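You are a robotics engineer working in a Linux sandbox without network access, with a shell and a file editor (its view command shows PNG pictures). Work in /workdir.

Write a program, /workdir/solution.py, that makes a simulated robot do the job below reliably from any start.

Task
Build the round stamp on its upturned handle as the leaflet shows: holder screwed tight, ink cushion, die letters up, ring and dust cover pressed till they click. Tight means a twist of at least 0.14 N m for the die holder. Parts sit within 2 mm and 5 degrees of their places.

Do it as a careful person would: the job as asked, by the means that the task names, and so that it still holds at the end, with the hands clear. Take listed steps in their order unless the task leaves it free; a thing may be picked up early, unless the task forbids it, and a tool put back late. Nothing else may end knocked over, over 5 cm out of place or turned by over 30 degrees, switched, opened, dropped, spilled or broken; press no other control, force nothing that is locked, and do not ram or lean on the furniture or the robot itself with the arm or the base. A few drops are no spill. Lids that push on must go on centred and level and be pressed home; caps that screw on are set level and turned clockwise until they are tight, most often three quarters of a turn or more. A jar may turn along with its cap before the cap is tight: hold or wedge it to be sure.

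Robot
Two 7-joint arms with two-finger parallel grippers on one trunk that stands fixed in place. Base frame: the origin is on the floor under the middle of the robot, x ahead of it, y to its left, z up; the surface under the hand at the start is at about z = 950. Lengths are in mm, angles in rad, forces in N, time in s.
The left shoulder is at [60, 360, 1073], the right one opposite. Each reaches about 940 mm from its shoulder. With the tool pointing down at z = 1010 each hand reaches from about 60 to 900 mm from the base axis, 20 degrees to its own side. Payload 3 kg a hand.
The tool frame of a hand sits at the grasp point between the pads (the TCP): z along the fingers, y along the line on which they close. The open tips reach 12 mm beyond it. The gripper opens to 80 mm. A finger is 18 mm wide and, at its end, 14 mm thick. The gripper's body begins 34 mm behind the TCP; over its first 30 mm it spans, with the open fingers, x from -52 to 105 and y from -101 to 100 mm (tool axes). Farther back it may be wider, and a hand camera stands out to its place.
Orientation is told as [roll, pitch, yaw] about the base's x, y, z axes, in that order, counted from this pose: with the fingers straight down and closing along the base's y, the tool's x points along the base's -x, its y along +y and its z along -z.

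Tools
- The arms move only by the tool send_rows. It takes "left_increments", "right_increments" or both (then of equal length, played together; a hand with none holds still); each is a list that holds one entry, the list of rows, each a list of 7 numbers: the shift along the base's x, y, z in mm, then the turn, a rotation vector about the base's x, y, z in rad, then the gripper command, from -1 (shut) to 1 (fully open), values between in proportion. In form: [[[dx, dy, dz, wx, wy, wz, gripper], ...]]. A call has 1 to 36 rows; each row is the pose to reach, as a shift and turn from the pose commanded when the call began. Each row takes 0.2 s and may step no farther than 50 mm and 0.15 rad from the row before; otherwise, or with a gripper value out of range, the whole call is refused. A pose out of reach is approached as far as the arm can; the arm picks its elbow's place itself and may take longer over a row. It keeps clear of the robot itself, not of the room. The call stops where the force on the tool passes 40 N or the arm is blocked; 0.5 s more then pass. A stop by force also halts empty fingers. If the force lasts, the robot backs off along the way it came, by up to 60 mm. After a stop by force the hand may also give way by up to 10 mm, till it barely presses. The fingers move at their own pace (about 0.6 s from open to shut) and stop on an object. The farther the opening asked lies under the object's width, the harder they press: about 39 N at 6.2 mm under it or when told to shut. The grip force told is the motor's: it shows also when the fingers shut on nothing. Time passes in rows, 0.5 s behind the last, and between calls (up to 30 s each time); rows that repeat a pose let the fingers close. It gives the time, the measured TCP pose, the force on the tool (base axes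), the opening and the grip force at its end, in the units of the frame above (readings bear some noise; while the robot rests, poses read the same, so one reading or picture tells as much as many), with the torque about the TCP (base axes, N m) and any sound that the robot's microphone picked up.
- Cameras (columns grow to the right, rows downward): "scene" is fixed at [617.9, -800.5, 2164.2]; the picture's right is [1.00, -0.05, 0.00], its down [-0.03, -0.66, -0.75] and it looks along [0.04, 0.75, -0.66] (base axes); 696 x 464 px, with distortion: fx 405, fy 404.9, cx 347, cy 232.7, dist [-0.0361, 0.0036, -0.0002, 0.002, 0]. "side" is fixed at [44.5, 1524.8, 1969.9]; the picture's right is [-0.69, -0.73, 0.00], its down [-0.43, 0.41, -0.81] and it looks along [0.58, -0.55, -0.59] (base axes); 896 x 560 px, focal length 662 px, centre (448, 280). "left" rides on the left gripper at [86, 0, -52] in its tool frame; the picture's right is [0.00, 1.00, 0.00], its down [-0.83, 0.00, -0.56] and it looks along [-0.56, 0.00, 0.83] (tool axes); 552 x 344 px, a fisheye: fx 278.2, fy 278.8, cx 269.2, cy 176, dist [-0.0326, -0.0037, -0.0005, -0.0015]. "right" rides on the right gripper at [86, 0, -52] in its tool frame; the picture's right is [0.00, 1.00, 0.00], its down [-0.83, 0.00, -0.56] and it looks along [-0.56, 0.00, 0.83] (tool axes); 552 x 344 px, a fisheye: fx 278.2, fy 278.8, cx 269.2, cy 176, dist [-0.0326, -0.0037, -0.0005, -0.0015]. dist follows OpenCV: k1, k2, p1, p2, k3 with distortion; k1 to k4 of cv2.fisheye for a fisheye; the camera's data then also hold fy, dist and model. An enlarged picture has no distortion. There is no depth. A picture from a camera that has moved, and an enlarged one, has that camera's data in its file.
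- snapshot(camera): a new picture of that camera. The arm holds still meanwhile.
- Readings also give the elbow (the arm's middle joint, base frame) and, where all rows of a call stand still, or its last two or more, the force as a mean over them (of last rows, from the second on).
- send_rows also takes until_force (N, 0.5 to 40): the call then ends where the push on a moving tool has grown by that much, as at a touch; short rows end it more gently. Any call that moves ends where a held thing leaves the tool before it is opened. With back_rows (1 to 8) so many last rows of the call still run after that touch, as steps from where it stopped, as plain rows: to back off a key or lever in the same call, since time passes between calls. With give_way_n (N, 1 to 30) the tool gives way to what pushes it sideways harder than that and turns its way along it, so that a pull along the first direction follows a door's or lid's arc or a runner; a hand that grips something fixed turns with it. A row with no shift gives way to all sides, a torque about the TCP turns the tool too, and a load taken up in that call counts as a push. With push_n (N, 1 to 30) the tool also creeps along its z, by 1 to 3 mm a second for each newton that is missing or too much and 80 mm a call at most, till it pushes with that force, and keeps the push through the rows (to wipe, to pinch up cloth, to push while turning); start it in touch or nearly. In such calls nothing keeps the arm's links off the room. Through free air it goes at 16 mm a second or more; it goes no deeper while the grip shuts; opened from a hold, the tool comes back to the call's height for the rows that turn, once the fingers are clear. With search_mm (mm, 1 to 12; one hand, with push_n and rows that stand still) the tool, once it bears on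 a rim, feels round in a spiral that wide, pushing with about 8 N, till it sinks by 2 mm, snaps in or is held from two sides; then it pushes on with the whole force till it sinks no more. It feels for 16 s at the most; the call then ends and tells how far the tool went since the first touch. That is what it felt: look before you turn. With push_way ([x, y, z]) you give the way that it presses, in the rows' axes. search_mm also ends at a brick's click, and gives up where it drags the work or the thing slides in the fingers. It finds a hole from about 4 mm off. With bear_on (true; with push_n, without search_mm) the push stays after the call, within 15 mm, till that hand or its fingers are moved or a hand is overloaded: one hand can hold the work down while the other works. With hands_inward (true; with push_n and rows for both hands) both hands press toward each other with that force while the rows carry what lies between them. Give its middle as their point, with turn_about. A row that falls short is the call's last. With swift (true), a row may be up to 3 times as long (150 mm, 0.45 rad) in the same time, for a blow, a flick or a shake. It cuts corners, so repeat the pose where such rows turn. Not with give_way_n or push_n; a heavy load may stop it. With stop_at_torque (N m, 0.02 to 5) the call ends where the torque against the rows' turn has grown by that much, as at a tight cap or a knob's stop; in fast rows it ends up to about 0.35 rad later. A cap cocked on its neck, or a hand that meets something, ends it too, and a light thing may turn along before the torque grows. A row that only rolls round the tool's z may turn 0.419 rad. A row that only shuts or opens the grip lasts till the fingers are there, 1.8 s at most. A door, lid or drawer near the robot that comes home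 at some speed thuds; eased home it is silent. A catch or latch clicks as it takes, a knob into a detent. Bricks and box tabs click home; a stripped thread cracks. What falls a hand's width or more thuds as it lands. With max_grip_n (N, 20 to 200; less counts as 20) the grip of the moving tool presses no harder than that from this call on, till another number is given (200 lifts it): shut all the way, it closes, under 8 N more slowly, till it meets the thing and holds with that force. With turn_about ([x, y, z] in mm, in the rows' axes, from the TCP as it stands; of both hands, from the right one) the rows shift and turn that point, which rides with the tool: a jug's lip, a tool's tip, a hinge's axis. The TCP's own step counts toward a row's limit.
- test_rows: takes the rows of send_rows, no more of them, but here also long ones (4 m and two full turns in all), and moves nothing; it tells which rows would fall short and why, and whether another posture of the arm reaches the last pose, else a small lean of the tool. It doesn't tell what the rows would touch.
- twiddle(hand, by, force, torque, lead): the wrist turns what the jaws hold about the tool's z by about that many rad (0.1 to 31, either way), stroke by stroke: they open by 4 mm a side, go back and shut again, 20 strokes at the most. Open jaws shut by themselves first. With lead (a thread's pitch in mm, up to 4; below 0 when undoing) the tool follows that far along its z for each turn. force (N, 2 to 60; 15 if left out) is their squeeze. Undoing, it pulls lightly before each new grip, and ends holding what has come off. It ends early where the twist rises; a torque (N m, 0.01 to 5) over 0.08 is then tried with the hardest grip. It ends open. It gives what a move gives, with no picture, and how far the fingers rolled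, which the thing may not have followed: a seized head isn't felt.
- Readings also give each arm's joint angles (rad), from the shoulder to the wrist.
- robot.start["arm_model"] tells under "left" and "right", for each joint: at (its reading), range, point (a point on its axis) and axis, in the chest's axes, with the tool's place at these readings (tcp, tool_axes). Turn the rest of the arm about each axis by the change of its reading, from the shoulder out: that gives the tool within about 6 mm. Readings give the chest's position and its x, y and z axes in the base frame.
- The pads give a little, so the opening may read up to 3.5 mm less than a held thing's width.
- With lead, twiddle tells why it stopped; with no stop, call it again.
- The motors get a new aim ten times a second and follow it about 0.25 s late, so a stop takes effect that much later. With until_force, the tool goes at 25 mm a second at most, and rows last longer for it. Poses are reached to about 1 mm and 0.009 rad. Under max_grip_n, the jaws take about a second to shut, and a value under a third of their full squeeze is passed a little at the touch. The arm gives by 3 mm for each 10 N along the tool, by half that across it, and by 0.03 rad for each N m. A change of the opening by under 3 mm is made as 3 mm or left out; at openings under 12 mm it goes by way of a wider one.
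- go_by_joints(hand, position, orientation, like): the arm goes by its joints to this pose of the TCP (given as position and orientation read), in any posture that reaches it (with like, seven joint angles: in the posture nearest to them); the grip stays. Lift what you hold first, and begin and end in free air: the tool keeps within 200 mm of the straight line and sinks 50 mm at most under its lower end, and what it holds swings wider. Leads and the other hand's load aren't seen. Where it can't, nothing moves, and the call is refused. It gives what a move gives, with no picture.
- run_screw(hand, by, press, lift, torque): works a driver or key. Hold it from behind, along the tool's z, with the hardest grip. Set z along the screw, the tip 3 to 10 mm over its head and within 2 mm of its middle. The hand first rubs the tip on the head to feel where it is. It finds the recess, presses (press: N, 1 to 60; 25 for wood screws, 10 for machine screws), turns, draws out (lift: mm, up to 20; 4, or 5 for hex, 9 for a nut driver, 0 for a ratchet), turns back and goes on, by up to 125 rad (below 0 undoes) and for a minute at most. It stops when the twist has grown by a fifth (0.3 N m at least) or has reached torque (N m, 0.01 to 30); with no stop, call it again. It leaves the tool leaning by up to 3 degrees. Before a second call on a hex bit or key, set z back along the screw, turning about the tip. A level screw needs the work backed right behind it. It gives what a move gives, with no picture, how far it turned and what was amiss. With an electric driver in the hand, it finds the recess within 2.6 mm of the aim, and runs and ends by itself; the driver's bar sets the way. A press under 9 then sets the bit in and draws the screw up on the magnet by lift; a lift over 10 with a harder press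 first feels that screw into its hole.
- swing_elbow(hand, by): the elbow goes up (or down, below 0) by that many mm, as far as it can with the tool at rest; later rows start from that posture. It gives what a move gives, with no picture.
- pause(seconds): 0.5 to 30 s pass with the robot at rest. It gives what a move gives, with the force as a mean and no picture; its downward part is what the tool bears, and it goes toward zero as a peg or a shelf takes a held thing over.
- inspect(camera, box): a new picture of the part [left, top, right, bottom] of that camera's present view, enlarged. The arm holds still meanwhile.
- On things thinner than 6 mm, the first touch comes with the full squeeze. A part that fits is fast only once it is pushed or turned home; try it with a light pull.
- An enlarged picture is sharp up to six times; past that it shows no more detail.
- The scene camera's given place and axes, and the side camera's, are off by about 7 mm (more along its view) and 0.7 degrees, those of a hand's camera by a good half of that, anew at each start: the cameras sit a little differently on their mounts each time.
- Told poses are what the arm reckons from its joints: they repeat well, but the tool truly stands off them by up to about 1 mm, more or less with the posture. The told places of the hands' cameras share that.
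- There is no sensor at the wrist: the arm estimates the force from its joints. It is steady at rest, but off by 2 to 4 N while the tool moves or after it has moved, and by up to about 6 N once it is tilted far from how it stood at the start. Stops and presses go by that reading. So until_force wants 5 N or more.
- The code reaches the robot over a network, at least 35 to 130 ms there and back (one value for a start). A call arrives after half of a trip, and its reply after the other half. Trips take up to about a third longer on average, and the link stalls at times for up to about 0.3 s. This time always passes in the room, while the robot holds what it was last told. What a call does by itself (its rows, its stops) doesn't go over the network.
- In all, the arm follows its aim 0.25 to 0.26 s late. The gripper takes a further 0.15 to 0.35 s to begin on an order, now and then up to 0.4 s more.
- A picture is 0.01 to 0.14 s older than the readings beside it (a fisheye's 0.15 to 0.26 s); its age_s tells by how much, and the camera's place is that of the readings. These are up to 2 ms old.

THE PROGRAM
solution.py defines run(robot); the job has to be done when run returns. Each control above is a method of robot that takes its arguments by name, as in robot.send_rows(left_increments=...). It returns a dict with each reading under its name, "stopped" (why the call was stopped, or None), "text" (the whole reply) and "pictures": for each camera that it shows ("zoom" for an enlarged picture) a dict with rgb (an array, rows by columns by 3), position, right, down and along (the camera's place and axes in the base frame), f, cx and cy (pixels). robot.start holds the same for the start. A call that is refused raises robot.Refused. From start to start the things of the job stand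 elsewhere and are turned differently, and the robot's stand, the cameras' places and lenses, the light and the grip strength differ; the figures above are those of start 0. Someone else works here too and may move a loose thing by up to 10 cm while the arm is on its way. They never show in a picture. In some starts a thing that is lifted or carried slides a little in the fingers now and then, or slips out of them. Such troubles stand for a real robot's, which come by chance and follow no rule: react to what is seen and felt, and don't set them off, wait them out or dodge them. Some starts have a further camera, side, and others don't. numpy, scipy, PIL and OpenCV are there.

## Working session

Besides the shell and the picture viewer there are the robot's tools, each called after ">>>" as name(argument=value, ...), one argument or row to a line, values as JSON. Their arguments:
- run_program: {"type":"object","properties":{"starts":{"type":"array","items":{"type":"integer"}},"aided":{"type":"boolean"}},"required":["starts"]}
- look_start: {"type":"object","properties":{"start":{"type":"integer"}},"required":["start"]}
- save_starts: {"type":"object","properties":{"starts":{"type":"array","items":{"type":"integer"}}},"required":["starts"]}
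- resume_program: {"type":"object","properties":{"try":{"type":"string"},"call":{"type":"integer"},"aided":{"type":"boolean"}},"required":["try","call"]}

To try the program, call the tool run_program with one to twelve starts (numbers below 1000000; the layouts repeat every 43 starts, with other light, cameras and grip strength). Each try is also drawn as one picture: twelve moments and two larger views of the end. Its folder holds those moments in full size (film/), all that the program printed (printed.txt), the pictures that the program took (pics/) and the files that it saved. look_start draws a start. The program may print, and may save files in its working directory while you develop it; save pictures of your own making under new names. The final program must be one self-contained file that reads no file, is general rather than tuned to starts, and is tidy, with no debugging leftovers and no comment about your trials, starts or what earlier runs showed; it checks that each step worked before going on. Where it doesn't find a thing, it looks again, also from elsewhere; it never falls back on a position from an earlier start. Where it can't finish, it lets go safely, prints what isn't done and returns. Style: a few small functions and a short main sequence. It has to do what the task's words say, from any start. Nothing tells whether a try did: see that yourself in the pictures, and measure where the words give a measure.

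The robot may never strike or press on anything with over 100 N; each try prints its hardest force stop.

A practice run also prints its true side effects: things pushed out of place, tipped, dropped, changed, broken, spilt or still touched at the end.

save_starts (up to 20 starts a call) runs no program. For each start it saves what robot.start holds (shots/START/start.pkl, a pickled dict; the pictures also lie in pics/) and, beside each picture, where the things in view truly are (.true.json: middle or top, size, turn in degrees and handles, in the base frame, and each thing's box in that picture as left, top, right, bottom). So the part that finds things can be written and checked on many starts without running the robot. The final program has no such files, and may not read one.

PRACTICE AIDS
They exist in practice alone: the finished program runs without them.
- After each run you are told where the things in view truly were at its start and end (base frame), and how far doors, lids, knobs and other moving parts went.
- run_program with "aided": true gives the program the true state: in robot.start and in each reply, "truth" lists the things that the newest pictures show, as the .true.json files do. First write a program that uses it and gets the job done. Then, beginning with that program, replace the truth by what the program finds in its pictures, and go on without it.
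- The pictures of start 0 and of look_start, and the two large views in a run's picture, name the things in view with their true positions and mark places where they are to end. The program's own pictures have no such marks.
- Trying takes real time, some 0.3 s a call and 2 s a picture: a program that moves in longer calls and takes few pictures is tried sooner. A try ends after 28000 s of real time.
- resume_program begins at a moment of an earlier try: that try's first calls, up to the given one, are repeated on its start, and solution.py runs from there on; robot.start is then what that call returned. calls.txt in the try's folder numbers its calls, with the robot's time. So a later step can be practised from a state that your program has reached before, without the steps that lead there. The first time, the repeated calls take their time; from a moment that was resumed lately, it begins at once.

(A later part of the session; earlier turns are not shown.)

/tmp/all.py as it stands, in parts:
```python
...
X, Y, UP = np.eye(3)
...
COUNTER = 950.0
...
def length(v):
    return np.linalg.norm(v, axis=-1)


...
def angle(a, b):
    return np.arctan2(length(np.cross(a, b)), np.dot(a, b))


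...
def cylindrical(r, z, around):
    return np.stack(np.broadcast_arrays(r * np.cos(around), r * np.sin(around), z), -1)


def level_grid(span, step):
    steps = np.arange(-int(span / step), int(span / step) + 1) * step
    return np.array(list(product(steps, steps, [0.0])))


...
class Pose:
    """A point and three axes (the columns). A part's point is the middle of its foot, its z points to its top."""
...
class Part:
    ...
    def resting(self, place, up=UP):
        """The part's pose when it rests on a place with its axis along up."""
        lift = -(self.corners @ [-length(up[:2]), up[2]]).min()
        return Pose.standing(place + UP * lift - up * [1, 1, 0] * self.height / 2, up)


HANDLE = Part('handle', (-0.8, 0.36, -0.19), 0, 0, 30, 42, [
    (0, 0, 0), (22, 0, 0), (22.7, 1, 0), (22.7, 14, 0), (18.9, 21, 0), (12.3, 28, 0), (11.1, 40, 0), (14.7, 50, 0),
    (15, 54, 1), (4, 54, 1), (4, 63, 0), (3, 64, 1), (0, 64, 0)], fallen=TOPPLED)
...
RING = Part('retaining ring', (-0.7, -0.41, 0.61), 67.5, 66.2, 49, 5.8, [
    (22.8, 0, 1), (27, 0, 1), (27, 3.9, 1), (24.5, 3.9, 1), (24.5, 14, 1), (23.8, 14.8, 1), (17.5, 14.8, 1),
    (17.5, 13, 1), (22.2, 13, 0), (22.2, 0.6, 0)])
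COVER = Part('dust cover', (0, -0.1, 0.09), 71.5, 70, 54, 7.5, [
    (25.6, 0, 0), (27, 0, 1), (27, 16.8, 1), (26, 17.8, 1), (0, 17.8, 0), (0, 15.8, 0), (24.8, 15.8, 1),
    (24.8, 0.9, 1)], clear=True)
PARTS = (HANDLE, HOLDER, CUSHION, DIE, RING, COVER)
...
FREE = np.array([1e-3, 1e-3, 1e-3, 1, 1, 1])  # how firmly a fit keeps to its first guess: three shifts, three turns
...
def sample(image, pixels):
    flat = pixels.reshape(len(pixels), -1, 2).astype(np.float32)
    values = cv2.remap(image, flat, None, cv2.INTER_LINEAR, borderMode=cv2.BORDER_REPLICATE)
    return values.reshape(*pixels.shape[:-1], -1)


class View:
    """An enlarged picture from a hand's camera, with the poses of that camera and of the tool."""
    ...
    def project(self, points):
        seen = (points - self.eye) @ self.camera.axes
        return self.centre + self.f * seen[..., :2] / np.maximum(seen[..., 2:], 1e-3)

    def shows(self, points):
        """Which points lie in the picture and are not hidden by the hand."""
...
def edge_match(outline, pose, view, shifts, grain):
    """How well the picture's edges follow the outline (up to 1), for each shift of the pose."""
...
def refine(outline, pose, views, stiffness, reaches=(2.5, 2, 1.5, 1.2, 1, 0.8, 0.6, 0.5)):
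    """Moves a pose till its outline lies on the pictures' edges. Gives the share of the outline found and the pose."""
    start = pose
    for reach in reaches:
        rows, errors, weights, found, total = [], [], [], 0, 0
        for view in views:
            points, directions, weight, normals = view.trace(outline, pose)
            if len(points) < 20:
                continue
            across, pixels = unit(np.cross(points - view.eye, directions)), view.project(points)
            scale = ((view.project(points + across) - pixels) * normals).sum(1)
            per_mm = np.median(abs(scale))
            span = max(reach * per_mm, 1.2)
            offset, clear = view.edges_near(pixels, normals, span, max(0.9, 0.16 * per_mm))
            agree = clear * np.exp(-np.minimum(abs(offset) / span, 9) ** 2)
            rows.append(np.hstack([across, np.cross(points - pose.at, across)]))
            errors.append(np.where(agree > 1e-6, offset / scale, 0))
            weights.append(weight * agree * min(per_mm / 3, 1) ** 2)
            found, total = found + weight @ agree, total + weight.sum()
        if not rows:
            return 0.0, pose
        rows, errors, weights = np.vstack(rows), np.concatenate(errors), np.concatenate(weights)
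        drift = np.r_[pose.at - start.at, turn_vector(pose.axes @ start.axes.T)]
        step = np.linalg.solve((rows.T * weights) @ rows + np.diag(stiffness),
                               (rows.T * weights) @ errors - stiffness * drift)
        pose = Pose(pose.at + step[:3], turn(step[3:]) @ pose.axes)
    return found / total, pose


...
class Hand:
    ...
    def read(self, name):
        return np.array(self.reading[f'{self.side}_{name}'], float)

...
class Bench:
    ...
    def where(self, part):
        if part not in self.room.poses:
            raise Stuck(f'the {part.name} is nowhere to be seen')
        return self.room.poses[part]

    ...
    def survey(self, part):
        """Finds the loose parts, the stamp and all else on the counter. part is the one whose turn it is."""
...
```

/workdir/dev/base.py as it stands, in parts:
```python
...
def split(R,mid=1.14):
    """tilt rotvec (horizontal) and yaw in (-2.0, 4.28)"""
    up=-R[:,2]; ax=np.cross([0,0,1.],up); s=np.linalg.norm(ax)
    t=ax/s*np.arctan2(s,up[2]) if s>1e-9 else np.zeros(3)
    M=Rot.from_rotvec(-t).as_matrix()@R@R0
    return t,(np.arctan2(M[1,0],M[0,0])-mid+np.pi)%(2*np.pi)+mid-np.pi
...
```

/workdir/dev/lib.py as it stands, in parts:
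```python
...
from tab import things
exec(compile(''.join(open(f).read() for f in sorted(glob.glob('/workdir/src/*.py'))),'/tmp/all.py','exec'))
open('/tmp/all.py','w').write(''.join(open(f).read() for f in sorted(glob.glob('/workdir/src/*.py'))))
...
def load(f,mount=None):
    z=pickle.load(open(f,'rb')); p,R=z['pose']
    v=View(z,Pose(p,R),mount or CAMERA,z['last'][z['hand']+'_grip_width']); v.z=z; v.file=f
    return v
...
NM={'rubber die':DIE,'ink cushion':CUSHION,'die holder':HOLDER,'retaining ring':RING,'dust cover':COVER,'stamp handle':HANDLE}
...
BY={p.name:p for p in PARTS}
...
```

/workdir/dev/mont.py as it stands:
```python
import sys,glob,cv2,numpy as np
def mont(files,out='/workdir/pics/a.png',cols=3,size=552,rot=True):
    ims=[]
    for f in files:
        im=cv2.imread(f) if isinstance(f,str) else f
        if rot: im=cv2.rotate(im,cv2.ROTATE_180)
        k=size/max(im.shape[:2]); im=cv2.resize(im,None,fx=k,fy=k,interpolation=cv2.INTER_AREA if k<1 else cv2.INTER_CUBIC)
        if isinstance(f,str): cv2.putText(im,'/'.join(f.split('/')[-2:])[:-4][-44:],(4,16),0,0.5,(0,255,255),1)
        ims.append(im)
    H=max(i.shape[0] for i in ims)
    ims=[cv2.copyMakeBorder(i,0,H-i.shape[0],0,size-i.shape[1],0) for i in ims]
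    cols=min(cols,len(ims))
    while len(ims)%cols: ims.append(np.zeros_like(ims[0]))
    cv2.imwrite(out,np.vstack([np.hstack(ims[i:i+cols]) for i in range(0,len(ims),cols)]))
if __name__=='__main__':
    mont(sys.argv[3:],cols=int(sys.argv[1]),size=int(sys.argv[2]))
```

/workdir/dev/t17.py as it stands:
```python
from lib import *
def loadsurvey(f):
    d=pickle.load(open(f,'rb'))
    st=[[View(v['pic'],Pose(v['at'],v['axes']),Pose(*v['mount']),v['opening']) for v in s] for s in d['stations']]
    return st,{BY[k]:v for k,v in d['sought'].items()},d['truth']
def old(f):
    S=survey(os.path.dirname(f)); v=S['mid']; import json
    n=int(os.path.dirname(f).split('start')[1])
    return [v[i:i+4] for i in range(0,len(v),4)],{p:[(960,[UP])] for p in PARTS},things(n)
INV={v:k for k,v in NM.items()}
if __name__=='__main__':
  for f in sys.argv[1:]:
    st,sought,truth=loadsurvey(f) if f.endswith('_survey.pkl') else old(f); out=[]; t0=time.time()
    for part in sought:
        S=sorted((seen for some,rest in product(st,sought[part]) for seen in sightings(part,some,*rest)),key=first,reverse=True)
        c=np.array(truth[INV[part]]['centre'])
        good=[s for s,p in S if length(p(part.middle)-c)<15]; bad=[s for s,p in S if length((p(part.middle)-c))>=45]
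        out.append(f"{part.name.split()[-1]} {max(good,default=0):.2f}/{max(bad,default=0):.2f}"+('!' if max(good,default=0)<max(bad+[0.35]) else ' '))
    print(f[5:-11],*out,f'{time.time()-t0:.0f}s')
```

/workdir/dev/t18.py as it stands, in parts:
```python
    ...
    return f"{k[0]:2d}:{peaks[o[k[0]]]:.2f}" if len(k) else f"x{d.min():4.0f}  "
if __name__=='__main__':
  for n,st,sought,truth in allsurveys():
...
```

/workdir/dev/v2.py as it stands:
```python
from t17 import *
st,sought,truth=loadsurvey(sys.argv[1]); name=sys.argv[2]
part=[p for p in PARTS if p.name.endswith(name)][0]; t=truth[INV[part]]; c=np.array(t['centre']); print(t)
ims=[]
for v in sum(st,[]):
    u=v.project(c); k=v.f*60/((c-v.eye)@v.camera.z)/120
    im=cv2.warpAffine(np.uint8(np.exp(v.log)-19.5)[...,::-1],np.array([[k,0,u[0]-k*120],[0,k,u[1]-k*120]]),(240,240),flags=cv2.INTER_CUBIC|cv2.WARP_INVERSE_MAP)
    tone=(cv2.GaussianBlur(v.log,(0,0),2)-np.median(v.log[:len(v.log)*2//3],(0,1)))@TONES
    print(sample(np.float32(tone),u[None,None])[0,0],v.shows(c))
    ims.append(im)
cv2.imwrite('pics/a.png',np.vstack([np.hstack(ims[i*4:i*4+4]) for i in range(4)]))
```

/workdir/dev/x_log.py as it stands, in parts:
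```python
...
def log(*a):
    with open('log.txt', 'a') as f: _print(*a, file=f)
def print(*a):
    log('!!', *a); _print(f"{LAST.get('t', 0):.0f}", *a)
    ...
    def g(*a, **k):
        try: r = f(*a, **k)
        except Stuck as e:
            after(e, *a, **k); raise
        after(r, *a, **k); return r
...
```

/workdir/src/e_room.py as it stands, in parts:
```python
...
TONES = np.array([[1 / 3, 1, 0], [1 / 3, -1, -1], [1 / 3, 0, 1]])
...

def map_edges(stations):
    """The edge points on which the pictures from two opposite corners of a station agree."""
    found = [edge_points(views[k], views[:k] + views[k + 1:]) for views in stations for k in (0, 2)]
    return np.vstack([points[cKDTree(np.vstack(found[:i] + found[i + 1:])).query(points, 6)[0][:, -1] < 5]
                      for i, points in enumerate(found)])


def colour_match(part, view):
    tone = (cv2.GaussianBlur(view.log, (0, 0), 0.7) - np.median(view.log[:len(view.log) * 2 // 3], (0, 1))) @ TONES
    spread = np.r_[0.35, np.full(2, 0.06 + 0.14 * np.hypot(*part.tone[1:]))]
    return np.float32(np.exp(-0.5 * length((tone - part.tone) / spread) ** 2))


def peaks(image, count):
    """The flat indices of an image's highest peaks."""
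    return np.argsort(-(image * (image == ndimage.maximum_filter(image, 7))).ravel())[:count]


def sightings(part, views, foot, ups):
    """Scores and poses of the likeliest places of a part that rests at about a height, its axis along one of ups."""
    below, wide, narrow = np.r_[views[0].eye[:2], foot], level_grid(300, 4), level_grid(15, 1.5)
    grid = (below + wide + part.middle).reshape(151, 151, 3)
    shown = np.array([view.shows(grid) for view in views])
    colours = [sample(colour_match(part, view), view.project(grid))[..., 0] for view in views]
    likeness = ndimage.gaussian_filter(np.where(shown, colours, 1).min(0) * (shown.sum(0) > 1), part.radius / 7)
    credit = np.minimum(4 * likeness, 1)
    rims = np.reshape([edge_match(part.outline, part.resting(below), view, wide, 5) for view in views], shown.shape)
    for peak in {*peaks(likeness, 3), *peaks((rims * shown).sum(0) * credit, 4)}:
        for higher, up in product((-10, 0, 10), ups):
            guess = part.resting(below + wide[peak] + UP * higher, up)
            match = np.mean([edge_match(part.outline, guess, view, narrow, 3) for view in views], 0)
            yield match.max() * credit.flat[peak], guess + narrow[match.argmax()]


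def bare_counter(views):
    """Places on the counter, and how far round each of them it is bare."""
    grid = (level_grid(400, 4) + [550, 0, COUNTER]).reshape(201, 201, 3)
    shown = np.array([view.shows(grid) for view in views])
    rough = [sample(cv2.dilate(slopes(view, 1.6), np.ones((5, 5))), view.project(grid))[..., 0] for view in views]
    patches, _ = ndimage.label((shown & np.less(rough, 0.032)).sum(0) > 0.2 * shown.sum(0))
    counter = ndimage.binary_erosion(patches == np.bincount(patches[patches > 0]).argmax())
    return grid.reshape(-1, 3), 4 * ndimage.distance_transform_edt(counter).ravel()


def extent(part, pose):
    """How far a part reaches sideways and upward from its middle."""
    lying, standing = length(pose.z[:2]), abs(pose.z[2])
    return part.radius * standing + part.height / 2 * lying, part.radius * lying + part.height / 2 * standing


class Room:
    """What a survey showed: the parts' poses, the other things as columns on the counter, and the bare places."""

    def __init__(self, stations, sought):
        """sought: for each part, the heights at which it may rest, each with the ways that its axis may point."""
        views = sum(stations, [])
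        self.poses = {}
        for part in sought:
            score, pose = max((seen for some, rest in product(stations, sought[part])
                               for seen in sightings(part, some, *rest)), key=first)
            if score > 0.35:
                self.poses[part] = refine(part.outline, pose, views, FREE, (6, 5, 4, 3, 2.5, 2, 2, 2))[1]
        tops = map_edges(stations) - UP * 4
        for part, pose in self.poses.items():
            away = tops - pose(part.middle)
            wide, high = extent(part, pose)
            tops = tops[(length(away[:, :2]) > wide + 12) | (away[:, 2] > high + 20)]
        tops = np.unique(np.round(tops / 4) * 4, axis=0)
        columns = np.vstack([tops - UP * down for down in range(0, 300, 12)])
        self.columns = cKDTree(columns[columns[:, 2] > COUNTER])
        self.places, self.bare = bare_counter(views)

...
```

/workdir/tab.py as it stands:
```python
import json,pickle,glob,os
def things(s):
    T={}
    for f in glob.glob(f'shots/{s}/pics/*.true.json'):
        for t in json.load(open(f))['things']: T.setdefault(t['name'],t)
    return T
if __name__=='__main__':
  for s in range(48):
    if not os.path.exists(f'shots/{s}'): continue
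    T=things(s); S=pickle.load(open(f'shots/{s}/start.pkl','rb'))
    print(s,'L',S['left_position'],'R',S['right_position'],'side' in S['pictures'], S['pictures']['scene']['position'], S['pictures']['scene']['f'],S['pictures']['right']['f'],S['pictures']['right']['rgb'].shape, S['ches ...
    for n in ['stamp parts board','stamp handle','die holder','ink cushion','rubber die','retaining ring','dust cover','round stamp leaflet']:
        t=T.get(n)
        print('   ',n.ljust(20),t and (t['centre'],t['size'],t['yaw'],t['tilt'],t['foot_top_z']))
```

```bash
cd /workdir; cat > dev/t19.py <<'E'
from t17 import *
st,sought,truth=loadsurvey(sys.argv[1]); views=sum(st,[])
for name in sys.argv[2:]:
    part=[p for p in PARTS if p.name.endswith(name)][0]; print(name,truth[INV[part]]['centre'])
    S=sorted(((*seen,k) for (k,some),rest in product(enumerate(st),sought[part]) for seen in sightings(part,some,*rest)),key=first,reverse=True)
    done=[]
    for s,p,k in S:
        if any(length(p.at-q)<20 for q in done): continue
        done.append(p.at)
        sh,r=refine(part.outline,p,views,FREE,(6,5,4,3,2.5,2,2,2))
        m=[edge_match(part.outline,r,v,np.zeros((1,3)),3)[0] for v in views if v.shows(r(part.middle))]
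        print(f'  {s:.2f} st{k}',p(part.middle).round(),'ref',r(part.middle).round(),f'tilt {np.degrees(angle(r.z,UP)):.0f} share {sh:.2f} all {np.mean(m):.2f} n={len(m)}')
        if len(done)>4: break
E
python3 dev/t19.py runs/030_start6/079_survey.pkl cover holder handle; python3 dev/t19.py runs/030_start4/079_survey.pkl cover holder handle;  python3 dev/t19.py runs/030_start4/113_survey.pkl cover holder handle; find / -name tab.py -not -path "*/site-packages/*" 2>/dev/null | head
```

```text
cover [743.0, -211.0, 965.0]
  0.66 st0 [344. -49. 979.] ref [346. -50. 978.] tilt 3 share 0.46 all 0.41 n=7
  0.64 st0 [336. -44. 959.] ref [337. -45. 964.] tilt 11 share 0.47 all 0.38 n=7
  0.47 st0 [ 744. -210.  959.] ref [ 745. -211.  957.] tilt 15 share 0.49 all 0.51 n=16
  0.42 st0 [ 729. -205.  979.] ref [ 734. -206.  978.] tilt 15 share 0.32 all 0.27 n=16
  0.37 st0 [378. -59. 959.] ref [380. -58. 956.] tilt 13 share 0.51 all 0.51 n=10
holder [353.0, -55.0, 1017.0]
  0.77 st2 [ 351.  -59. 1011.] ref [ 353.  -54. 1015.] tilt 7 share 0.64 all 0.74 n=8
  0.70 st2 [ 360.  -41. 1031.] ref [ 356.  -49. 1020.] tilt 5 share 0.51 all 0.69 n=8
  0.68 st2 [340. -82. 982.] ref [339. -84. 980.] tilt 5 share 0.33 all 0.27 n=8
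  0.58 st2 [333. -97. 962.] ref [335. -93. 965.] tilt 6 share 0.33 all 0.34 n=8
  0.44 st0 [ 696. -309.  962.] ref [ 699. -309.  962.] tilt 9 share 0.34 all 0.17 n=15
handle [353.0, -55.0, 982.0]
  0.44 st1 [364. -55. 992.] ref [361. -53. 991.] tilt 11 share 0.49 all 0.29 n=8
  0.37 st1 [353. -52. 972.] ref [355. -51. 982.] tilt 5 share 0.50 all 0.38 n=7
  0.34 st2 [699. 337. 982.] ref [696. 336. 984.] tilt 2 share 0.45 all 0.33 n=16
  0.28 st2 [718. 238. 992.] ref [719. 239. 992.] tilt 4 share 0.37 all 0.18 n=16
  0.24 st2 [730. 239. 972.] ref [730. 239. 972.] tilt 1 share 0.34 all 0.09 n=16
cover [663.0, -212.0, 968.0]
  0.80 st1 [ 663. -213.  959.] ref [ 664. -211.  967.] tilt 2 share 0.62 all 0.70 n=16
  0.74 st1 [ 664. -210.  979.] ref [ 663. -211.  972.] tilt 15 share 0.50 all 0.61 n=16
  0.71 st1 [351. -56. 969.] ref [349. -55. 958.] tilt 18 share 0.52 all 0.59 n=11
  0.66 st0 [311. -47. 979.] ref [313. -47. 985.] tilt 8 share 0.44 all 0.36 n=7
  0.64 st0 [299. -42. 959.] ref [301. -42. 962.] tilt 13 share 0.45 all 0.36 n=7
holder [320.0, -52.0, 1018.0]
  0.60 st2 [298. -91. 972.] ref [300. -90. 973.] tilt 6 share 0.31 all 0.29 n=9
  0.58 st2 [ 318.  -56. 1011.] ref [ 321.  -51. 1016.] tilt 6 share 0.66 all 0.74 n=7
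  0.54 st2 [ 327.  -38. 1031.] ref [ 322.  -47. 1020.] tilt 8 share 0.53 all 0.70 n=7
  0.43 st1 [ 680. -318.  982.] ref [ 676. -318.  985.] tilt 6 share 0.48 all 0.40 n=11
  0.42 st0 [ 649. -307.  982.] ref [ 652. -309.  978.] tilt 14 share 0.35 all 0.16 n=13
handle [320.0, -52.0, 982.0]
  0.36 st2 [602. 326. 992.] ref [604. 327. 989.] tilt 5 share 0.41 all 0.22 n=16
  0.36 st2 [610. 332. 972.] ref [610. 333. 971.] tilt 3 share 0.42 all 0.23 n=16
  0.30 st2 [625. 228. 992.] ref [625. 227. 993.] tilt 1 share 0.36 all 0.17 n=16
  0.28 st2 [326. -44. 982.] ref [326. -47. 982.] tilt 11 share 0.55 all 0.32 n=8
  0.26 st2 [630. 225. 972.] ref [629. 224. 973.] tilt 4 share 0.35 all 0.07 n=16
cover [663.0, -212.0, 968.0]
  0.82 st1 [ 663. -213.  959.] ref [ 664. -212.  966.] tilt 1 share 0.62 all 0.71 n=16
  0.76 st1 [ 665. -210.  979.] ref [ 663. -211.  973.] tilt 16 share 0.45 all 0.62 n=16
  0.60 st1 [358. -59. 969.] ref [349. -56. 957.] tilt 19 share 0.48 all 0.58 n=9
  0.46 st3 [704. -71. 959.] ref [705. -71. 957.] tilt 3 share 0.64 all 0.81 n=16
  0.42 st3 [704. -54. 979.] ref [704. -60. 973.] tilt 16 share 0.42 all 0.51 n=16
holder [320.0, -52.0, 1018.0]
  0.42 st1 [ 669. -302. 1011.] ref [ 668. -304. 1010.] tilt 9 share 0.39 all 0.28 n=12
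  0.41 st0 [ 684. -326.  972.] ref [ 680. -324.  975.] tilt 9 share 0.41 all 0.30 n=15
  0.40 st0 [ 647. -304.  982.] ref [ 650. -307.  979.] tilt 13 share 0.34 all 0.13 n=16
  0.40 st0 [ 651. -310.  962.] ref [ 657. -315.  959.] tilt 8 share 0.39 all 0.29 n=16
  0.38 st0 [ 636. -297. 1011.] ref [ 638. -298. 1010.] tilt 2 share 0.27 all 0.08 n=14
handle [320.0, -52.0, 982.0]
  0.37 st2 [606. 328. 982.] ref [606. 329. 982.] tilt 2 share 0.42 all 0.28 n=16
  0.30 st2 [622. 223. 992.] ref [622. 224. 993.] tilt 3 share 0.37 all 0.17 n=16
  0.28 st0 [349. -60. 972.] ref [349. -58. 976.] tilt 8 share 0.50 all 0.35 n=9
  0.27 st0 [328. -53. 992.] ref [324. -50. 983.] tilt 5 share 0.55 all 0.46 n=7
  0.26 st2 [630. 226. 972.] ref [630. 227. 970.] tilt 2 share 0.35 all 0.09 n=16
/workdir/tab.py
```

```bash
cd /workdir; python3 - <<'E'
s=open('src/e_room.py').read()
a=s.index('def sightings('); b=s.index('def bare_counter')
s=s[:a]+'''def sightings(part, views, foot, ups):
    """The likeliest places of a part that rests at about a height, its axis along one of ups.

    Each comes as the match of its edges, the credit for its colour and its pose.
    """
    below, wide, narrow = np.r_[views[0].eye[:2], foot], level_grid(300, 4), level_grid(15, 1.5)
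    grid = (below + wide + part.middle).reshape(151, 151, 3)
    shown = np.array([view.shows(grid) for view in views])
    colours = [sample(colour_match(part, view), view.project(grid))[..., 0] for view in views]
    likeness = ndimage.gaussian_filter(np.where(shown, colours, 1).min(0) * (shown.sum(0) > 1), part.radius / 7)
    credit = np.minimum(4 * likeness, 1)
    rims = np.reshape([edge_match(part.outline, part.resting(below), view, wide, 5) for view in views], shown.shape)
    for peak in {*peaks(likeness, 3), *peaks((rims * shown).sum(0) * credit, 4)}:
        guesses = [part.resting(below + wide[peak] + UP * higher, up) for higher in (-10, 0, 10) for up in ups]
        matches = np.mean([[edge_match(part.outline, guess, view, narrow, 3) for guess in guesses] for view in views], 0)
        guess, shift = np.unravel_index(matches.argmax(), matches.shape)
        yield matches.max(), credit.flat[peak], guesses[guess] + narrow[shift]


def locate(part, stations, rests, doubted):
    """The pose of a part on which all views agree best, if any. Sightings at doubted places count for less."""
    views, found = sum(stations, []), [(0.3, None)]
    seen = [one for some, rest in product(stations, rests) for one in sightings(part, some, *rest)]
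    for _, credit, guess in sorted(seen, key=lambda one: -one[0] * one[1])[:8]:
        pose = refine(part.outline, guess, views, FREE, (6, 5, 4, 3, 2.5, 2, 2, 2))[1]
        matches = [edge_match(part.outline, pose, view, np.zeros((1, 3)), 3)[0]
                   for view in views if view.shows(pose(part.middle))]
        doubts = sum(length((pose.at - place)[:2]) < radius for place, radius in doubted) * (pose.at[2] < COUNTER + 40)
        found.append((credit * sum(matches) / (len(matches) + 1) * 0.6 ** doubts, pose))
    return max(found, key=first)[1]


'''+s[b:]
a=s.index('    def __init__(self, stations, sought):'); b=s.index('        tops = map_edges')
s=s[:a]+'''    def __init__(self, stations, sought, misses):
        """sought: for each part, the heights at which it may rest, each with the ways that its axis may point.

        misses: the parts and places where a close look found nothing.
        """
        self.poses = {}
        for part, rests in sought.items():
            doubted = [(pose.at, 45) for pose in self.poses.values()] + [(at, 15) for its, at in misses if its is part]
            if pose := locate(part, stations, rests, doubted):
                self.poses[part] = pose
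'''+s[b:]
s=s.replace("bare_counter(views)\n\n    def distance","bare_counter(sum(stations, []))\n\n    def distance")
open('src/e_room.py','w').write(s)
E
cat > dev/t17.py <<'E'
from lib import *
import glob
def loadsurvey(f):
    if not f.endswith('_survey.pkl'):
        v=survey(os.path.dirname(f))['wide']; n=int(os.path.dirname(f).split('start')[1])
        return [v[i:i+4] for i in range(0,len(v),4)],{p:[(960,[UP])] for p in PARTS},things(n)
    d=pickle.load(open(f,'rb'))
    st=[[View(v['pic'],Pose(v['at'],v['axes']),Pose(*v['mount']),v['opening']) for v in s] for s in d['stations']]
    return st,{BY[k]:v for k,v in d['sought'].items()},d['truth']
INV={v:k for k,v in NM.items()}
if __name__=='__main__':
  src=open('/tmp/all.py').read(); a=src.index('def locate'); b=src.index('def bare_counter')
  exec(src[a:b].replace('return max(found, key=first)[1]','return found'))
  for f in sys.argv[1:]:
    st,sought,truth=loadsurvey(f); out=[]; t0=time.time(); poses={}
    for part in sorted(sought,key=PARTS.index):
        S=locate(part,st,sought[part],[(p.at,45) for p in poses.values()])
        best=max(S,key=first)[1]; S=S[1:]
        if best: poses[part]=best
        c=np.array(truth[INV[part]]['centre'])
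        good=[s for s,p in S if length(p(part.middle)-c)<25]; bad=[s for s,p in S if length((p(part.middle)-c))>=25]
        out.append(f"{part.name.split()[-1]} {max(good,default=0):.2f}/{max(bad,default=0):.2f}"+('!' if max(good,default=0)<max(bad+[0.3]) else ' ')+f"e{length(best(part.middle)-c) if best else -1:<3.0f}")
    print(f[5:-11],*out,f'{time.time()-t0:.0f}s',flush=True)
E
(python3 dev/t17.py runs/030_start4/*_survey.pkl $(ls runs/024*/survey.pkl | head -4) > /tmp/o1 &  python3 dev/t17.py runs/030_start6/*_survey.pkl $(ls runs/024*/survey.pkl | tail -4) > /tmp/o2; wait); cat /tmp/o1 /tmp/o2
```

```text
030_start4/018 handle 0.65/0.00 e3   holder 0.73/0.35 e3   cushion 0.87/0.03 e3   die 0.74/0.09 e2   ring 0.79/0.22 e2   cover 0.66/0.29 e2   29s
030_start4/043 handle 0.37/0.29 e4   holder 0.63/0.38 e6   cushion 0.87/0.04 e4   die 0.73/0.09 e2   ring 0.77/0.29 e2   cover 0.65/0.39 e2   30s
030_start4/062 handle 0.38/0.31 e5   holder 0.56/0.34 e4   cushion 0.87/0.04 e3   die 0.74/0.09 e2   ring 0.80/0.00 e2   cover 0.67/0.29 e2   32s
030_start4/079 handle 0.34/0.21 e5   holder 0.64/0.37 e3   cushion 0.87/0.03 e4   die 0.73/0.15 e2   ring 0.77/0.28 e2   cover 0.65/0.23 e2   32s
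030_start4/096 handle 0.40/0.30 e6   holder 0.64/0.36 e3   cushion 0.87/0.04 e3   die 0.73/0.11 e2   ring 0.78/0.30 e2   cover 0.65/0.27 e1   33s
030_start4/113 handle 0.23/0.27!e-1  holder 0.00/0.28!e-1  cushion 0.87/0.03 e3   die 0.74/0.14 e2   ring 0.80/0.00 e2   cover 0.67/0.45 e2   32s
030_start4/129 handle 0.30/0.23!e-1  holder 0.65/0.38 e3   cushion 0.87/0.03 e4   die 0.72/0.09 e1   ring 0.79/0.29 e2   cover 0.64/0.27 e1   32s
024_start16 handle 0.67/0.25 e4   holder 0.70/0.33 e5   cushion 0.86/0.00 e5   die 0.77/0.10 e6   ring 0.77/0.00 e5   cover 0.49/0.32 e4   28s
024_start2 handle 0.67/0.12 e5   holder 0.75/0.35 e5   cushion 0.87/0.05 e4   die 0.74/0.11 e3   ring 0.79/0.00 e4   cover 0.63/0.29 e3   29s
024_start21 handle 0.61/0.00 e2   holder 0.70/0.39 e3   cushion 0.86/0.02 e4   die 0.73/0.06 e2   ring 0.81/0.00 e2   cover 0.74/0.41 e3   28s
024_start27 handle 0.66/0.19 e6   holder 0.70/0.35 e5   cushion 0.88/0.07 e5   die 0.76/0.25 e4   ring 0.77/0.26 e6   cover 0.60/0.22 e5   31s
030_start6/018 handle 0.67/0.00 e3   holder 0.75/0.35 e3   cushion 0.88/0.05 e3   die 0.74/0.13 e2   ring 0.84/0.27 e2   cover 0.35/0.28 e7   30s
030_start6/035 handle 0.62/0.00 e3   holder 0.75/0.20 e3   cushion 0.87/0.05 e3   die 0.74/0.22 e2   ring 0.72/0.29 e2   cover 0.42/0.23 e7   27s
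030_start6/063 handle 0.38/0.34 e6   holder 0.63/0.36 e3   cushion 0.88/0.05 e2   die 0.75/0.13 e3   ring 0.84/0.29 e2   cover 0.55/0.30 e2   32s
030_start6/079 handle 0.27/0.31!e521 holder 0.66/0.37 e3   cushion 0.87/0.04 e3   die 0.74/0.13 e2   ring 0.83/0.28 e2   cover 0.48/0.25 e8   31s
030_start6/099 handle 0.34/0.31 e8   holder 0.65/0.15 e3   cushion 0.88/0.00 e3   die 0.74/0.24 e3   ring 0.68/0.29 e2   cover 0.51/0.24 e3   32s
030_start6/120 handle 0.27/0.29!e-1  holder 0.64/0.35 e3   cushion 0.88/0.04 e3   die 0.74/0.11 e2   ring 0.84/0.00 e2   cover 0.49/0.28 e4   31s
030_start6/136 handle 0.32/0.32!e519 holder 0.68/0.26 e2   cushion 0.87/0.05 e3   die 0.73/0.13 e2   ring 0.83/0.28 e2   cover 0.31/0.20 e4   32s
030_start6/159 handle 0.36/0.33 e7   holder 0.64/0.29 e2   cushion 0.88/0.05 e3   die 0.75/0.19 e3   ring 0.72/0.30 e2   cover 0.35/0.29 e2   33s
024_start30 handle 0.65/0.00 e3   holder 0.69/0.33 e3   cushion 0.86/0.06 e3   die 0.75/0.03 e2   ring 0.77/0.00 e2   cover 0.60/0.33 e2   29s
024_start34 handle 0.68/0.25 e3   holder 0.75/0.00 e3   cushion 0.88/0.06 e3   die 0.79/0.14 e2   ring 0.73/0.29 e1   cover 0.47/0.33 e5   28s
024_start40 handle 0.70/0.00 e3   holder 0.70/0.28 e2   cushion 0.88/0.06 e3   die 0.76/0.12 e3   ring 0.83/0.00 e3   cover 0.55/0.33 e3   33s
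024_start9 handle 0.66/0.27 e4   holder 0.77/0.33 e3   cushion 0.88/0.06 e4   die 0.77/0.16 e2   ring 0.77/0.28 e4   cover 0.61/0.25 e3   29s
```

```bash
cd /workdir; cat > dev/t20.py <<'E'
from t17 import *
R={p:[] for p in PARTS}; R0={p:[] for p in PARTS}
for f in glob.glob('runs/024*/survey.pkl')+['runs/030_start4/018_survey.pkl','runs/030_start6/018_survey.pkl']:
    st,sought,truth=loadsurvey(f); views=sum(st,[])
    places,bare=bare_counter(views); g=places[bare>8][::5]
    for v in views:
        ref=np.median(sample(v.log,v.project(g[v.shows(g)])[None])[0],0); ref0=np.median(v.log[:len(v.log)*2//3],(0,1))
        for p in PARTS:
            c=np.array(truth[INV[p]]['centre'])
            if length((c-v.eye)[:2])>330 or not v.shows(c): continue
            pts=c+cylindrical(21 if p is RING else 0.5*p.radius,4 if p is not HANDLE else -10,np.arange(16)*.4)
            col=np.median(sample(v.log,v.project(pts)[None])[0],0)
            R[p].append((col-ref)@TONES); R0[p].append((col-ref0)@TONES)
for p in PARTS: print(p.name,p.tone,len(R[p]),'new',np.median(R[p],0),np.std(R[p],0),'old',np.median(R0[p],0),np.std(R0[p],0))
print(np.percentile(R[COVER],[2,10,50,90,98],axis=0))
E
python3 dev/t20.py
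```

```text
handle (-0.8, 0.36, -0.19) 114 new [-0.86  0.41 -0.27] [0.09 0.04 0.04] old [-0.74  0.35 -0.26] [0.13 0.06 0.04]
die holder (-1.3, -0.07, 0.1) 124 new [-1.46 -0.06  0.08] [0.23 0.02 0.02] old [-1.28 -0.12  0.09] [0.27 0.05 0.03]
ink cushion (-0.6, 0.21, 0.89) 130 new [-0.66  0.24  0.88] [0.08 0.02 0.02] old [-0.49  0.18  0.89] [0.12 0.05 0.03]
rubber die (-0.5, 0.64, -0.13) 105 new [-0.57  0.72 -0.16] [0.1  0.03 0.03] old [-0.39  0.65 -0.15] [0.12 0.05 0.04]
retaining ring (-0.7, -0.41, 0.61) 118 new [-0.76 -0.34  0.59] [0.1  0.05 0.05] old [-0.55 -0.42  0.6 ] [0.15 0.06 0.05]
dust cover (0, -0.1, 0.09) 100 new [-0.14 -0.07  0.06] [0.05 0.02 0.02] old [ 0.08 -0.16  0.07] [0.1  0.04 0.03]
[[-0.22 -0.11  0.03]
 [-0.19 -0.1   0.04]
 [-0.14 -0.07  0.06]
 [-0.08 -0.05  0.08]
 [-0.03 -0.03  0.09]]
```

```bash
cd /workdir; python3 - <<'E'
s=open('src/b_parts.py').read()
for a,b in (("(-0.8, 0.36, -0.19)","(-0.86, 0.41, -0.25)"),("(-1.3, -0.07, 0.1)","(-1.45, -0.06, 0.08)"),("(-0.6, 0.21, 0.89)","(-0.66, 0.24, 0.88)"),("(-0.5, 0.64, -0.13)","(-0.57, 0.72, -0.16)"),("(-0.7, -0.41, 0.61)","(-0.76, -0.34, 0.59)"),("(0, -0.1, 0.09)","(-0.14, -0.07, 0.06)")):
    assert a in s; s=s.replace(a,b)
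open('src/b_parts.py','w').write(s)
s=open('src/e_room.py').read()
a=s.index('def colour_match'); b=s.index('def peaks')
s=s[:a]+'''def colour_match(part, view, ground):
    """How like the part's each pixel's colour is, beside that of some places on the bare counter."""
    counter = np.median(sample(view.log, view.project(ground[view.shows(ground)])[None])[0], 0)
    tone = (cv2.GaussianBlur(view.log, (0, 0), 0.7) - counter) @ TONES
    spread = np.r_[0.35, np.full(2, 0.045 + 0.15 * np.hypot(*part.tone[1:]))]
    return np.float32(np.exp(-0.5 * length((tone - part.tone) / spread) ** 2))


'''+s[b:]
s=s.replace("def sightings(part, views, foot, ups):","def sightings(part, views, ground, foot, ups):").replace("colour_match(part, view), view","colour_match(part, view, ground), view")
s=s.replace("def locate(part, stations, rests, doubted):","def locate(part, stations, ground, rests, doubted):").replace("sightings(part, some, *rest)","sightings(part, some, ground, *rest)")
s=s.replace("locate(part, stations, rests, doubted):\n                self","locate(part, stations, self.places[self.bare > 8], rests, doubted):\n                self")
s=s.replace("        self.places, self.bare = bare_counter(sum(stations, []))\n","")
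s=s.replace("        self.poses = {}\n","        self.places, self.bare = bare_counter(sum(stations, []))\n        self.poses = {}\n")
s=s.replace("[(0.3, None)]","[(0.34, None)]")
open('src/e_room.py','w').write(s)
s=open('dev/t17.py').read()
s=s.replace("poses={}\n","poses={}; pl,bare=bare_counter(sum(st,[]))\n").replace("locate(part,st,","locate(part,st,pl[bare>8],").replace("[0.3]","[0.34]")
open('dev/t17.py','w').write(s)
E
(python3 dev/t17.py runs/030_start4/{018,079,113}_survey.pkl $(ls runs/024*/survey.pkl | head -4) > /tmp/o1 &  python3 dev/t17.py runs/030_start6/{018,079,136,159}_survey.pkl $(ls runs/024*/survey.pkl | tail -4) > /tmp/o2; wait); cat /tmp/o1 /tmp/o2
```

```text
030_start4/018 handle 0.65/0.00 e3   holder 0.73/0.18 e3   cushion 0.87/0.07 e3   die 0.74/0.05 e2   ring 0.75/0.00 e5   cover 0.66/0.28 e2   33s
030_start4/079 handle 0.28/0.21!e-1  holder 0.64/0.26 e3   cushion 0.87/0.06 e4   die 0.73/0.08 e2   ring 0.77/0.00 e2   cover 0.65/0.20 e2   34s
030_start4/113 handle 0.20/0.27!e-1  holder 0.00/0.37!e446 cushion 0.87/0.08 e3   die 0.74/0.12 e2   ring 0.80/0.00 e2   cover 0.67/0.30 e2   36s
024_start16 handle 0.67/0.21 e4   holder 0.71/0.27 e5   cushion 0.86/0.00 e5   die 0.77/0.07 e6   ring 0.74/0.00 e5   cover 0.52/0.00 e5   32s
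024_start2 handle 0.67/0.00 e5   holder 0.75/0.22 e5   cushion 0.87/0.07 e4   die 0.74/0.10 e3   ring 0.78/0.00 e5   cover 0.63/0.22 e3   32s
024_start21 handle 0.61/0.00 e2   holder 0.70/0.38 e3   cushion 0.86/0.05 e4   die 0.73/0.04 e2   ring 0.81/0.00 e2   cover 0.74/0.31 e3   33s
024_start27 handle 0.66/0.19 e6   holder 0.70/0.22 e5   cushion 0.88/0.06 e5   die 0.76/0.14 e4   ring 0.77/0.12 e6   cover 0.60/0.25 e5   32s
030_start6/018 handle 0.67/0.00 e3   holder 0.75/0.34 e3   cushion 0.88/0.05 e3   die 0.74/0.12 e2   ring 0.84/0.15 e2   cover 0.54/0.25 e2   34s
030_start6/079 handle 0.28/0.31!e-1  holder 0.66/0.26 e3   cushion 0.87/0.05 e3   die 0.74/0.07 e2   ring 0.79/0.06 e2   cover 0.50/0.25 e3   34s
030_start6/136 handle 0.32/0.29!e-1  holder 0.68/0.23 e2   cushion 0.87/0.04 e3   die 0.73/0.14 e2   ring 0.83/0.12 e2   cover 0.48/0.21 e4   36s
030_start6/159 handle 0.37/0.33 e6   holder 0.64/0.28 e2   cushion 0.88/0.04 e3   die 0.75/0.14 e3   ring 0.71/0.14 e2   cover 0.55/0.24 e2   35s
024_start30 handle 0.65/0.00 e3   holder 0.69/0.30 e3   cushion 0.86/0.07 e3   die 0.75/0.05 e2   ring 0.76/0.00 e2   cover 0.60/0.00 e2   31s
024_start34 handle 0.68/0.21 e3   holder 0.75/0.17 e3   cushion 0.88/0.06 e3   die 0.79/0.07 e2   ring 0.78/0.19 e1   cover 0.47/0.33 e5   32s
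024_start40 handle 0.70/0.00 e3   holder 0.34/0.29!e-1  cushion 0.88/0.08 e3   die 0.76/0.07 e3   ring 0.80/0.00 e3   cover 0.55/0.33 e3   31s
024_start9 handle 0.66/0.14 e4   holder 0.77/0.22 e3   cushion 0.88/0.07 e4   die 0.77/0.06 e2   ring 0.75/0.22 e5   cover 0.61/0.23 e3   32s
```

```bash
cd /workdir; sed -i 's/spread = np.r_\[0.35, np.full(2, 0.045 + 0.15 \* np.hypot(\*part.tone\[1:\]))\]/spread = np.r_[0.25 - 0.2 * part.tone[0], np.full(2, 0.05 + 0.15 * np.hypot(*part.tone[1:]))]/' src/e_room.py; grep -n "spread =" src/e_room.py; python3 dev/t17.py runs/024_start40/survey.pkl; cat > dev/t21.py <<'E'
from t17 import *
st,sought,truth=loadsurvey(sys.argv[1]); pl,bare=bare_counter(sum(st,[])); part=[p for p in PARTS if p.name.endswith(sys.argv[2])][0]; c=np.array(truth[INV[part]]['centre']); print(truth[INV[part]])
for k,some in enumerate(st):
    for m,cr,g in sightings(part,some,pl[bare>8],960,[UP]): print(k,f'{m:.2f} {cr:.2f}',g(part.middle),'*' if length(g(part.middle)-c)<25 else '')
E
python3 dev/t21.py runs/024_start40/survey.pkl holder
```

```text
55:    spread = np.r_[0.25 - 0.2 * part.tone[0], np.full(2, 0.05 + 0.15 * np.hypot(*part.tone[1:]))]
024_start40 handle 0.70/0.00 e3   holder 0.48/0.26 e3   cushion 0.88/0.09 e3   die 0.76/0.08 e3   ring 0.85/0.00 e3   cover 0.55/0.30 e3   33s
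{'name': 'die holder', 'centre': [747.0, -180.0, 968.0], 'size': [54.0, 54.0, 24.0], 'yaw': 178.0, 'tilt': 15, 'foot_top_z': [950.0, 987.0], 'box': [418, 486, 457, 528]}
0 0.10 1.00 [ 212.35 -147.67  962.25] 
0 -0.03 1.00 [154.35 -67.67 962.25] 
0 0.19 1.00 [220.35 -38.67 982.25] 
0 0.19 1.00 [213.35 -37.67 972.25] 
0 0.19 1.00 [216.35 -75.17 982.25] 
0 0.50 1.00 [ 692.35 -256.67  972.25] 
0 0.70 0.89 [ 734.35 -176.67  982.25] *
1 0.16 0.93 [ 770.95 -277.26  972.25] 
1 0.43 1.00 [ 707.95 -264.26  982.25] 
1 0.44 0.88 [ 708.45 -264.26  982.25] 
1 0.15 0.89 [ 795.45 -279.76  962.25] 
1 0.78 0.69 [ 745.95 -177.76  972.25] *
1 0.77 0.68 [ 745.95 -178.26  972.25] *
1 0.25 0.57 [ 760.45 -271.26  982.25] 
2 0.12 1.00 [217.53 119.14 972.25] 
2 0.22 1.00 [222.03  57.14 982.25] 
2 0.11 1.00 [222.03 205.14 982.25] 
2 0.10 1.00 [211.53 170.14 962.25] 
2 0.06 1.00 [166.03  64.64 982.25] 
2 0.17 1.00 [218.53  88.14 972.25] 
2 0.30 1.00 [222.03  70.14 982.25] 
3 0.44 0.08 [581.44  92.61 982.25] 
3 0.45 0.08 [578.94  88.61 972.25] 
3 0.24 0.27 [938.94 252.61 962.25] 
3 0.50 0.13 [519.94 -49.39 962.25] 
3 0.44 0.19 [513.94 -53.39 962.25] 
3 0.28 0.20 [921.94 254.61 982.25] 
3 0.92 0.03 [705.44  31.11 962.25] 
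```

```bash
cd /workdir; python3 dev/v2.py runs/024_start40/survey.pkl holder
```

```text
{'name': 'die holder', 'centre': [747.0, -180.0, 968.0], 'size': [54.0, 54.0, 24.0], 'yaw': 178.0, 'tilt': 15, 'foot_top_z': [950.0, 987.0], 'box': [418, 486, 457, 528]}
[-1.39 -0.01  0.13] True
[-1.31 -0.02  0.15] True
[-1.28 -0.04  0.14] True
[-1.4  -0.03  0.12] True
[-1.41 -0.04  0.09] True
[-1.29 -0.12  0.06] True
[-1.21 -0.15  0.03] True
[-1.36 -0.13  0.05] True
[-1.25 -0.05  0.07] True
[-1.23 -0.04  0.07] True
[-1.26 -0.06  0.07] True
[-1.3  -0.06  0.08] True
[-1.27 -0.1   0.13] True
[-1.26 -0.09  0.12] True
[-1.22 -0.12  0.12] True
[-1.24 -0.14  0.11] True
```

View /workdir/pics/a.png

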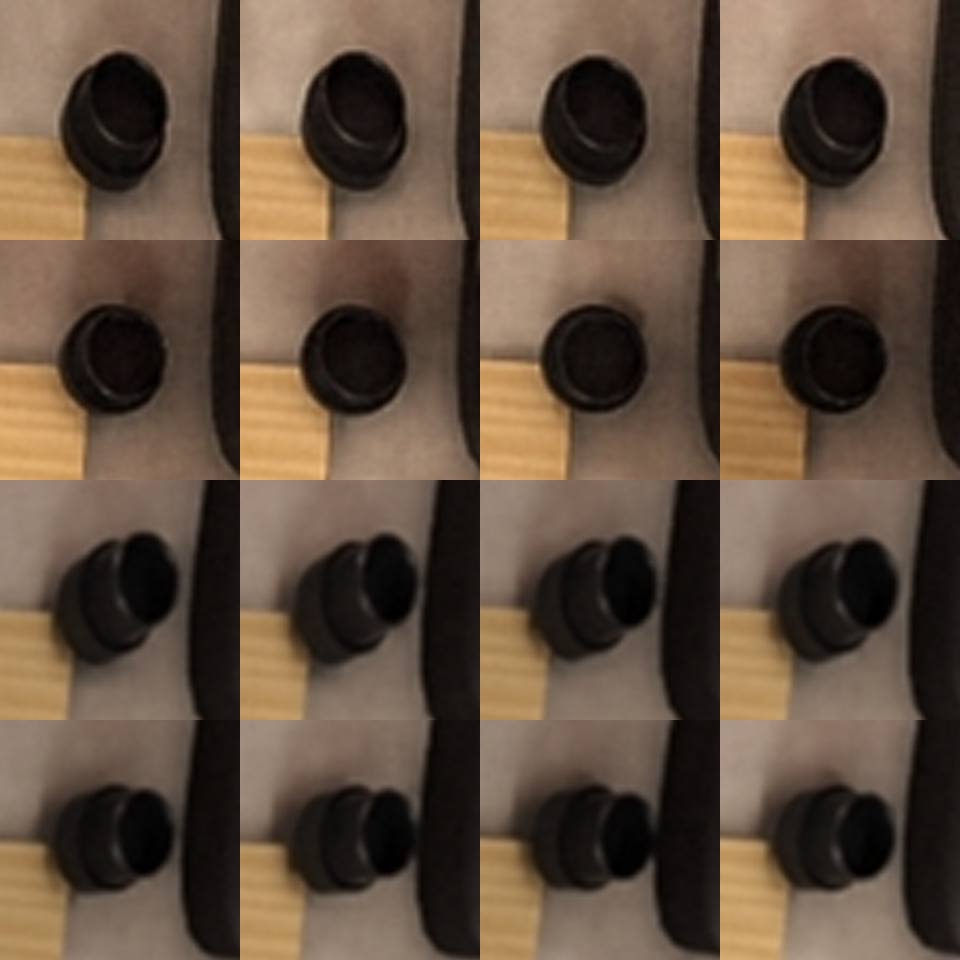

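```bash
cd /workdir; python3 - <<'E'
s=open('src/e_room.py').read()
s=s.replace("likeness = ndimage.gaussian_filter(np.where(shown, colours, 1).min(0) * (shown.sum(0) > 1), part.radius / 7)","likeness = ndimage.gaussian_filter((shown * colours).sum(0) / np.maximum(shown.sum(0), 3), part.radius / 7)")
s=s.replace("credit = np.minimum(4 * likeness, 1)","credit = np.minimum(3.5 * likeness, 1)").replace("tone = (cv2.GaussianBlur(view.log, (0, 0), 0.7) - counter)","tone = (cv2.GaussianBlur(view.log, (0, 0), 1) - counter)")
open('src/e_room.py','w').write(s)
E
(python3 dev/t17.py runs/030_start4/{018,079,113}_survey.pkl $(ls runs/024*/survey.pkl | head -4) > /tmp/o1 &  python3 dev/t17.py runs/030_start6/{018,079,136,159}_survey.pkl $(ls runs/024*/survey.pkl | tail -4) > /tmp/o2; wait); cat /tmp/o1 /tmp/o2; cat src_v1/g_job.py | sed -n '/^def tighten/,/^def press/p'
```

```text
030_start4/018 handle 0.65/0.00 e3   holder 0.73/0.15 e3   cushion 0.87/0.09 e3   die 0.74/0.20 e2   ring 0.80/0.00 e2   cover 0.66/0.25 e2   33s
030_start4/079 handle 0.27/0.24!e-1  holder 0.64/0.38 e3   cushion 0.87/0.08 e4   die 0.73/0.19 e2   ring 0.78/0.00 e2   cover 0.65/0.20 e2   34s
030_start4/113 handle 0.34/0.30 e6   holder 0.61/0.37 e2   cushion 0.87/0.09 e3   die 0.74/0.18 e2   ring 0.80/0.00 e2   cover 0.67/0.26 e2   32s
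024_start16 handle 0.67/0.24 e4   holder 0.71/0.00 e5   cushion 0.86/0.00 e5   die 0.77/0.18 e6   ring 0.86/0.00 e5   cover 0.52/0.00 e5   28s
024_start2 handle 0.67/0.00 e5   holder 0.75/0.23 e5   cushion 0.87/0.09 e4   die 0.74/0.22 e3   ring 0.78/0.00 e5   cover 0.63/0.22 e3   28s
024_start21 handle 0.61/0.00 e2   holder 0.70/0.39 e3   cushion 0.86/0.06 e4   die 0.73/0.19 e2   ring 0.81/0.00 e2   cover 0.74/0.31 e3   32s
024_start27 handle 0.66/0.37 e6   holder 0.70/0.26 e5   cushion 0.88/0.07 e5   die 0.76/0.21 e4   ring 0.77/0.18 e6   cover 0.60/0.21 e5   31s
030_start6/018 handle 0.67/0.00 e3   holder 0.75/0.23 e3   cushion 0.88/0.07 e3   die 0.74/0.20 e2   ring 0.84/0.22 e2   cover 0.55/0.28 e2   33s
030_start6/079 handle 0.27/0.31!e-1  holder 0.66/0.30 e3   cushion 0.87/0.08 e3   die 0.74/0.20 e2   ring 0.83/0.12 e2   cover 0.50/0.30 e3   34s
030_start6/136 handle 0.32/0.27!e-1  holder 0.68/0.43 e2   cushion 0.87/0.06 e3   die 0.73/0.21 e2   ring 0.83/0.21 e2   cover 0.48/0.23 e4   31s
030_start6/159 handle 0.36/0.35 e6   holder 0.64/0.29 e2   cushion 0.88/0.08 e3   die 0.75/0.23 e3   ring 0.81/0.20 e2   cover 0.55/0.30 e2   31s
024_start30 handle 0.65/0.00 e3   holder 0.69/0.30 e2   cushion 0.86/0.08 e3   die 0.75/0.21 e2   ring 0.77/0.00 e2   cover 0.60/0.00 e3   29s
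024_start34 handle 0.68/0.27 e3   holder 0.75/0.00 e3   cushion 0.88/0.07 e3   die 0.79/0.17 e2   ring 0.83/0.22 e1   cover 0.47/0.33 e5   32s
024_start40 handle 0.70/0.00 e3   holder 0.70/0.29 e2   cushion 0.88/0.09 e3   die 0.76/0.25 e3   ring 0.88/0.00 e3   cover 0.55/0.23 e3   30s
024_start9 handle 0.66/0.13 e4   holder 0.77/0.21 e3   cushion 0.88/0.07 e4   die 0.77/0.26 e2   ring 0.77/0.26 e4   cover 0.61/0.19 e3   31s
```

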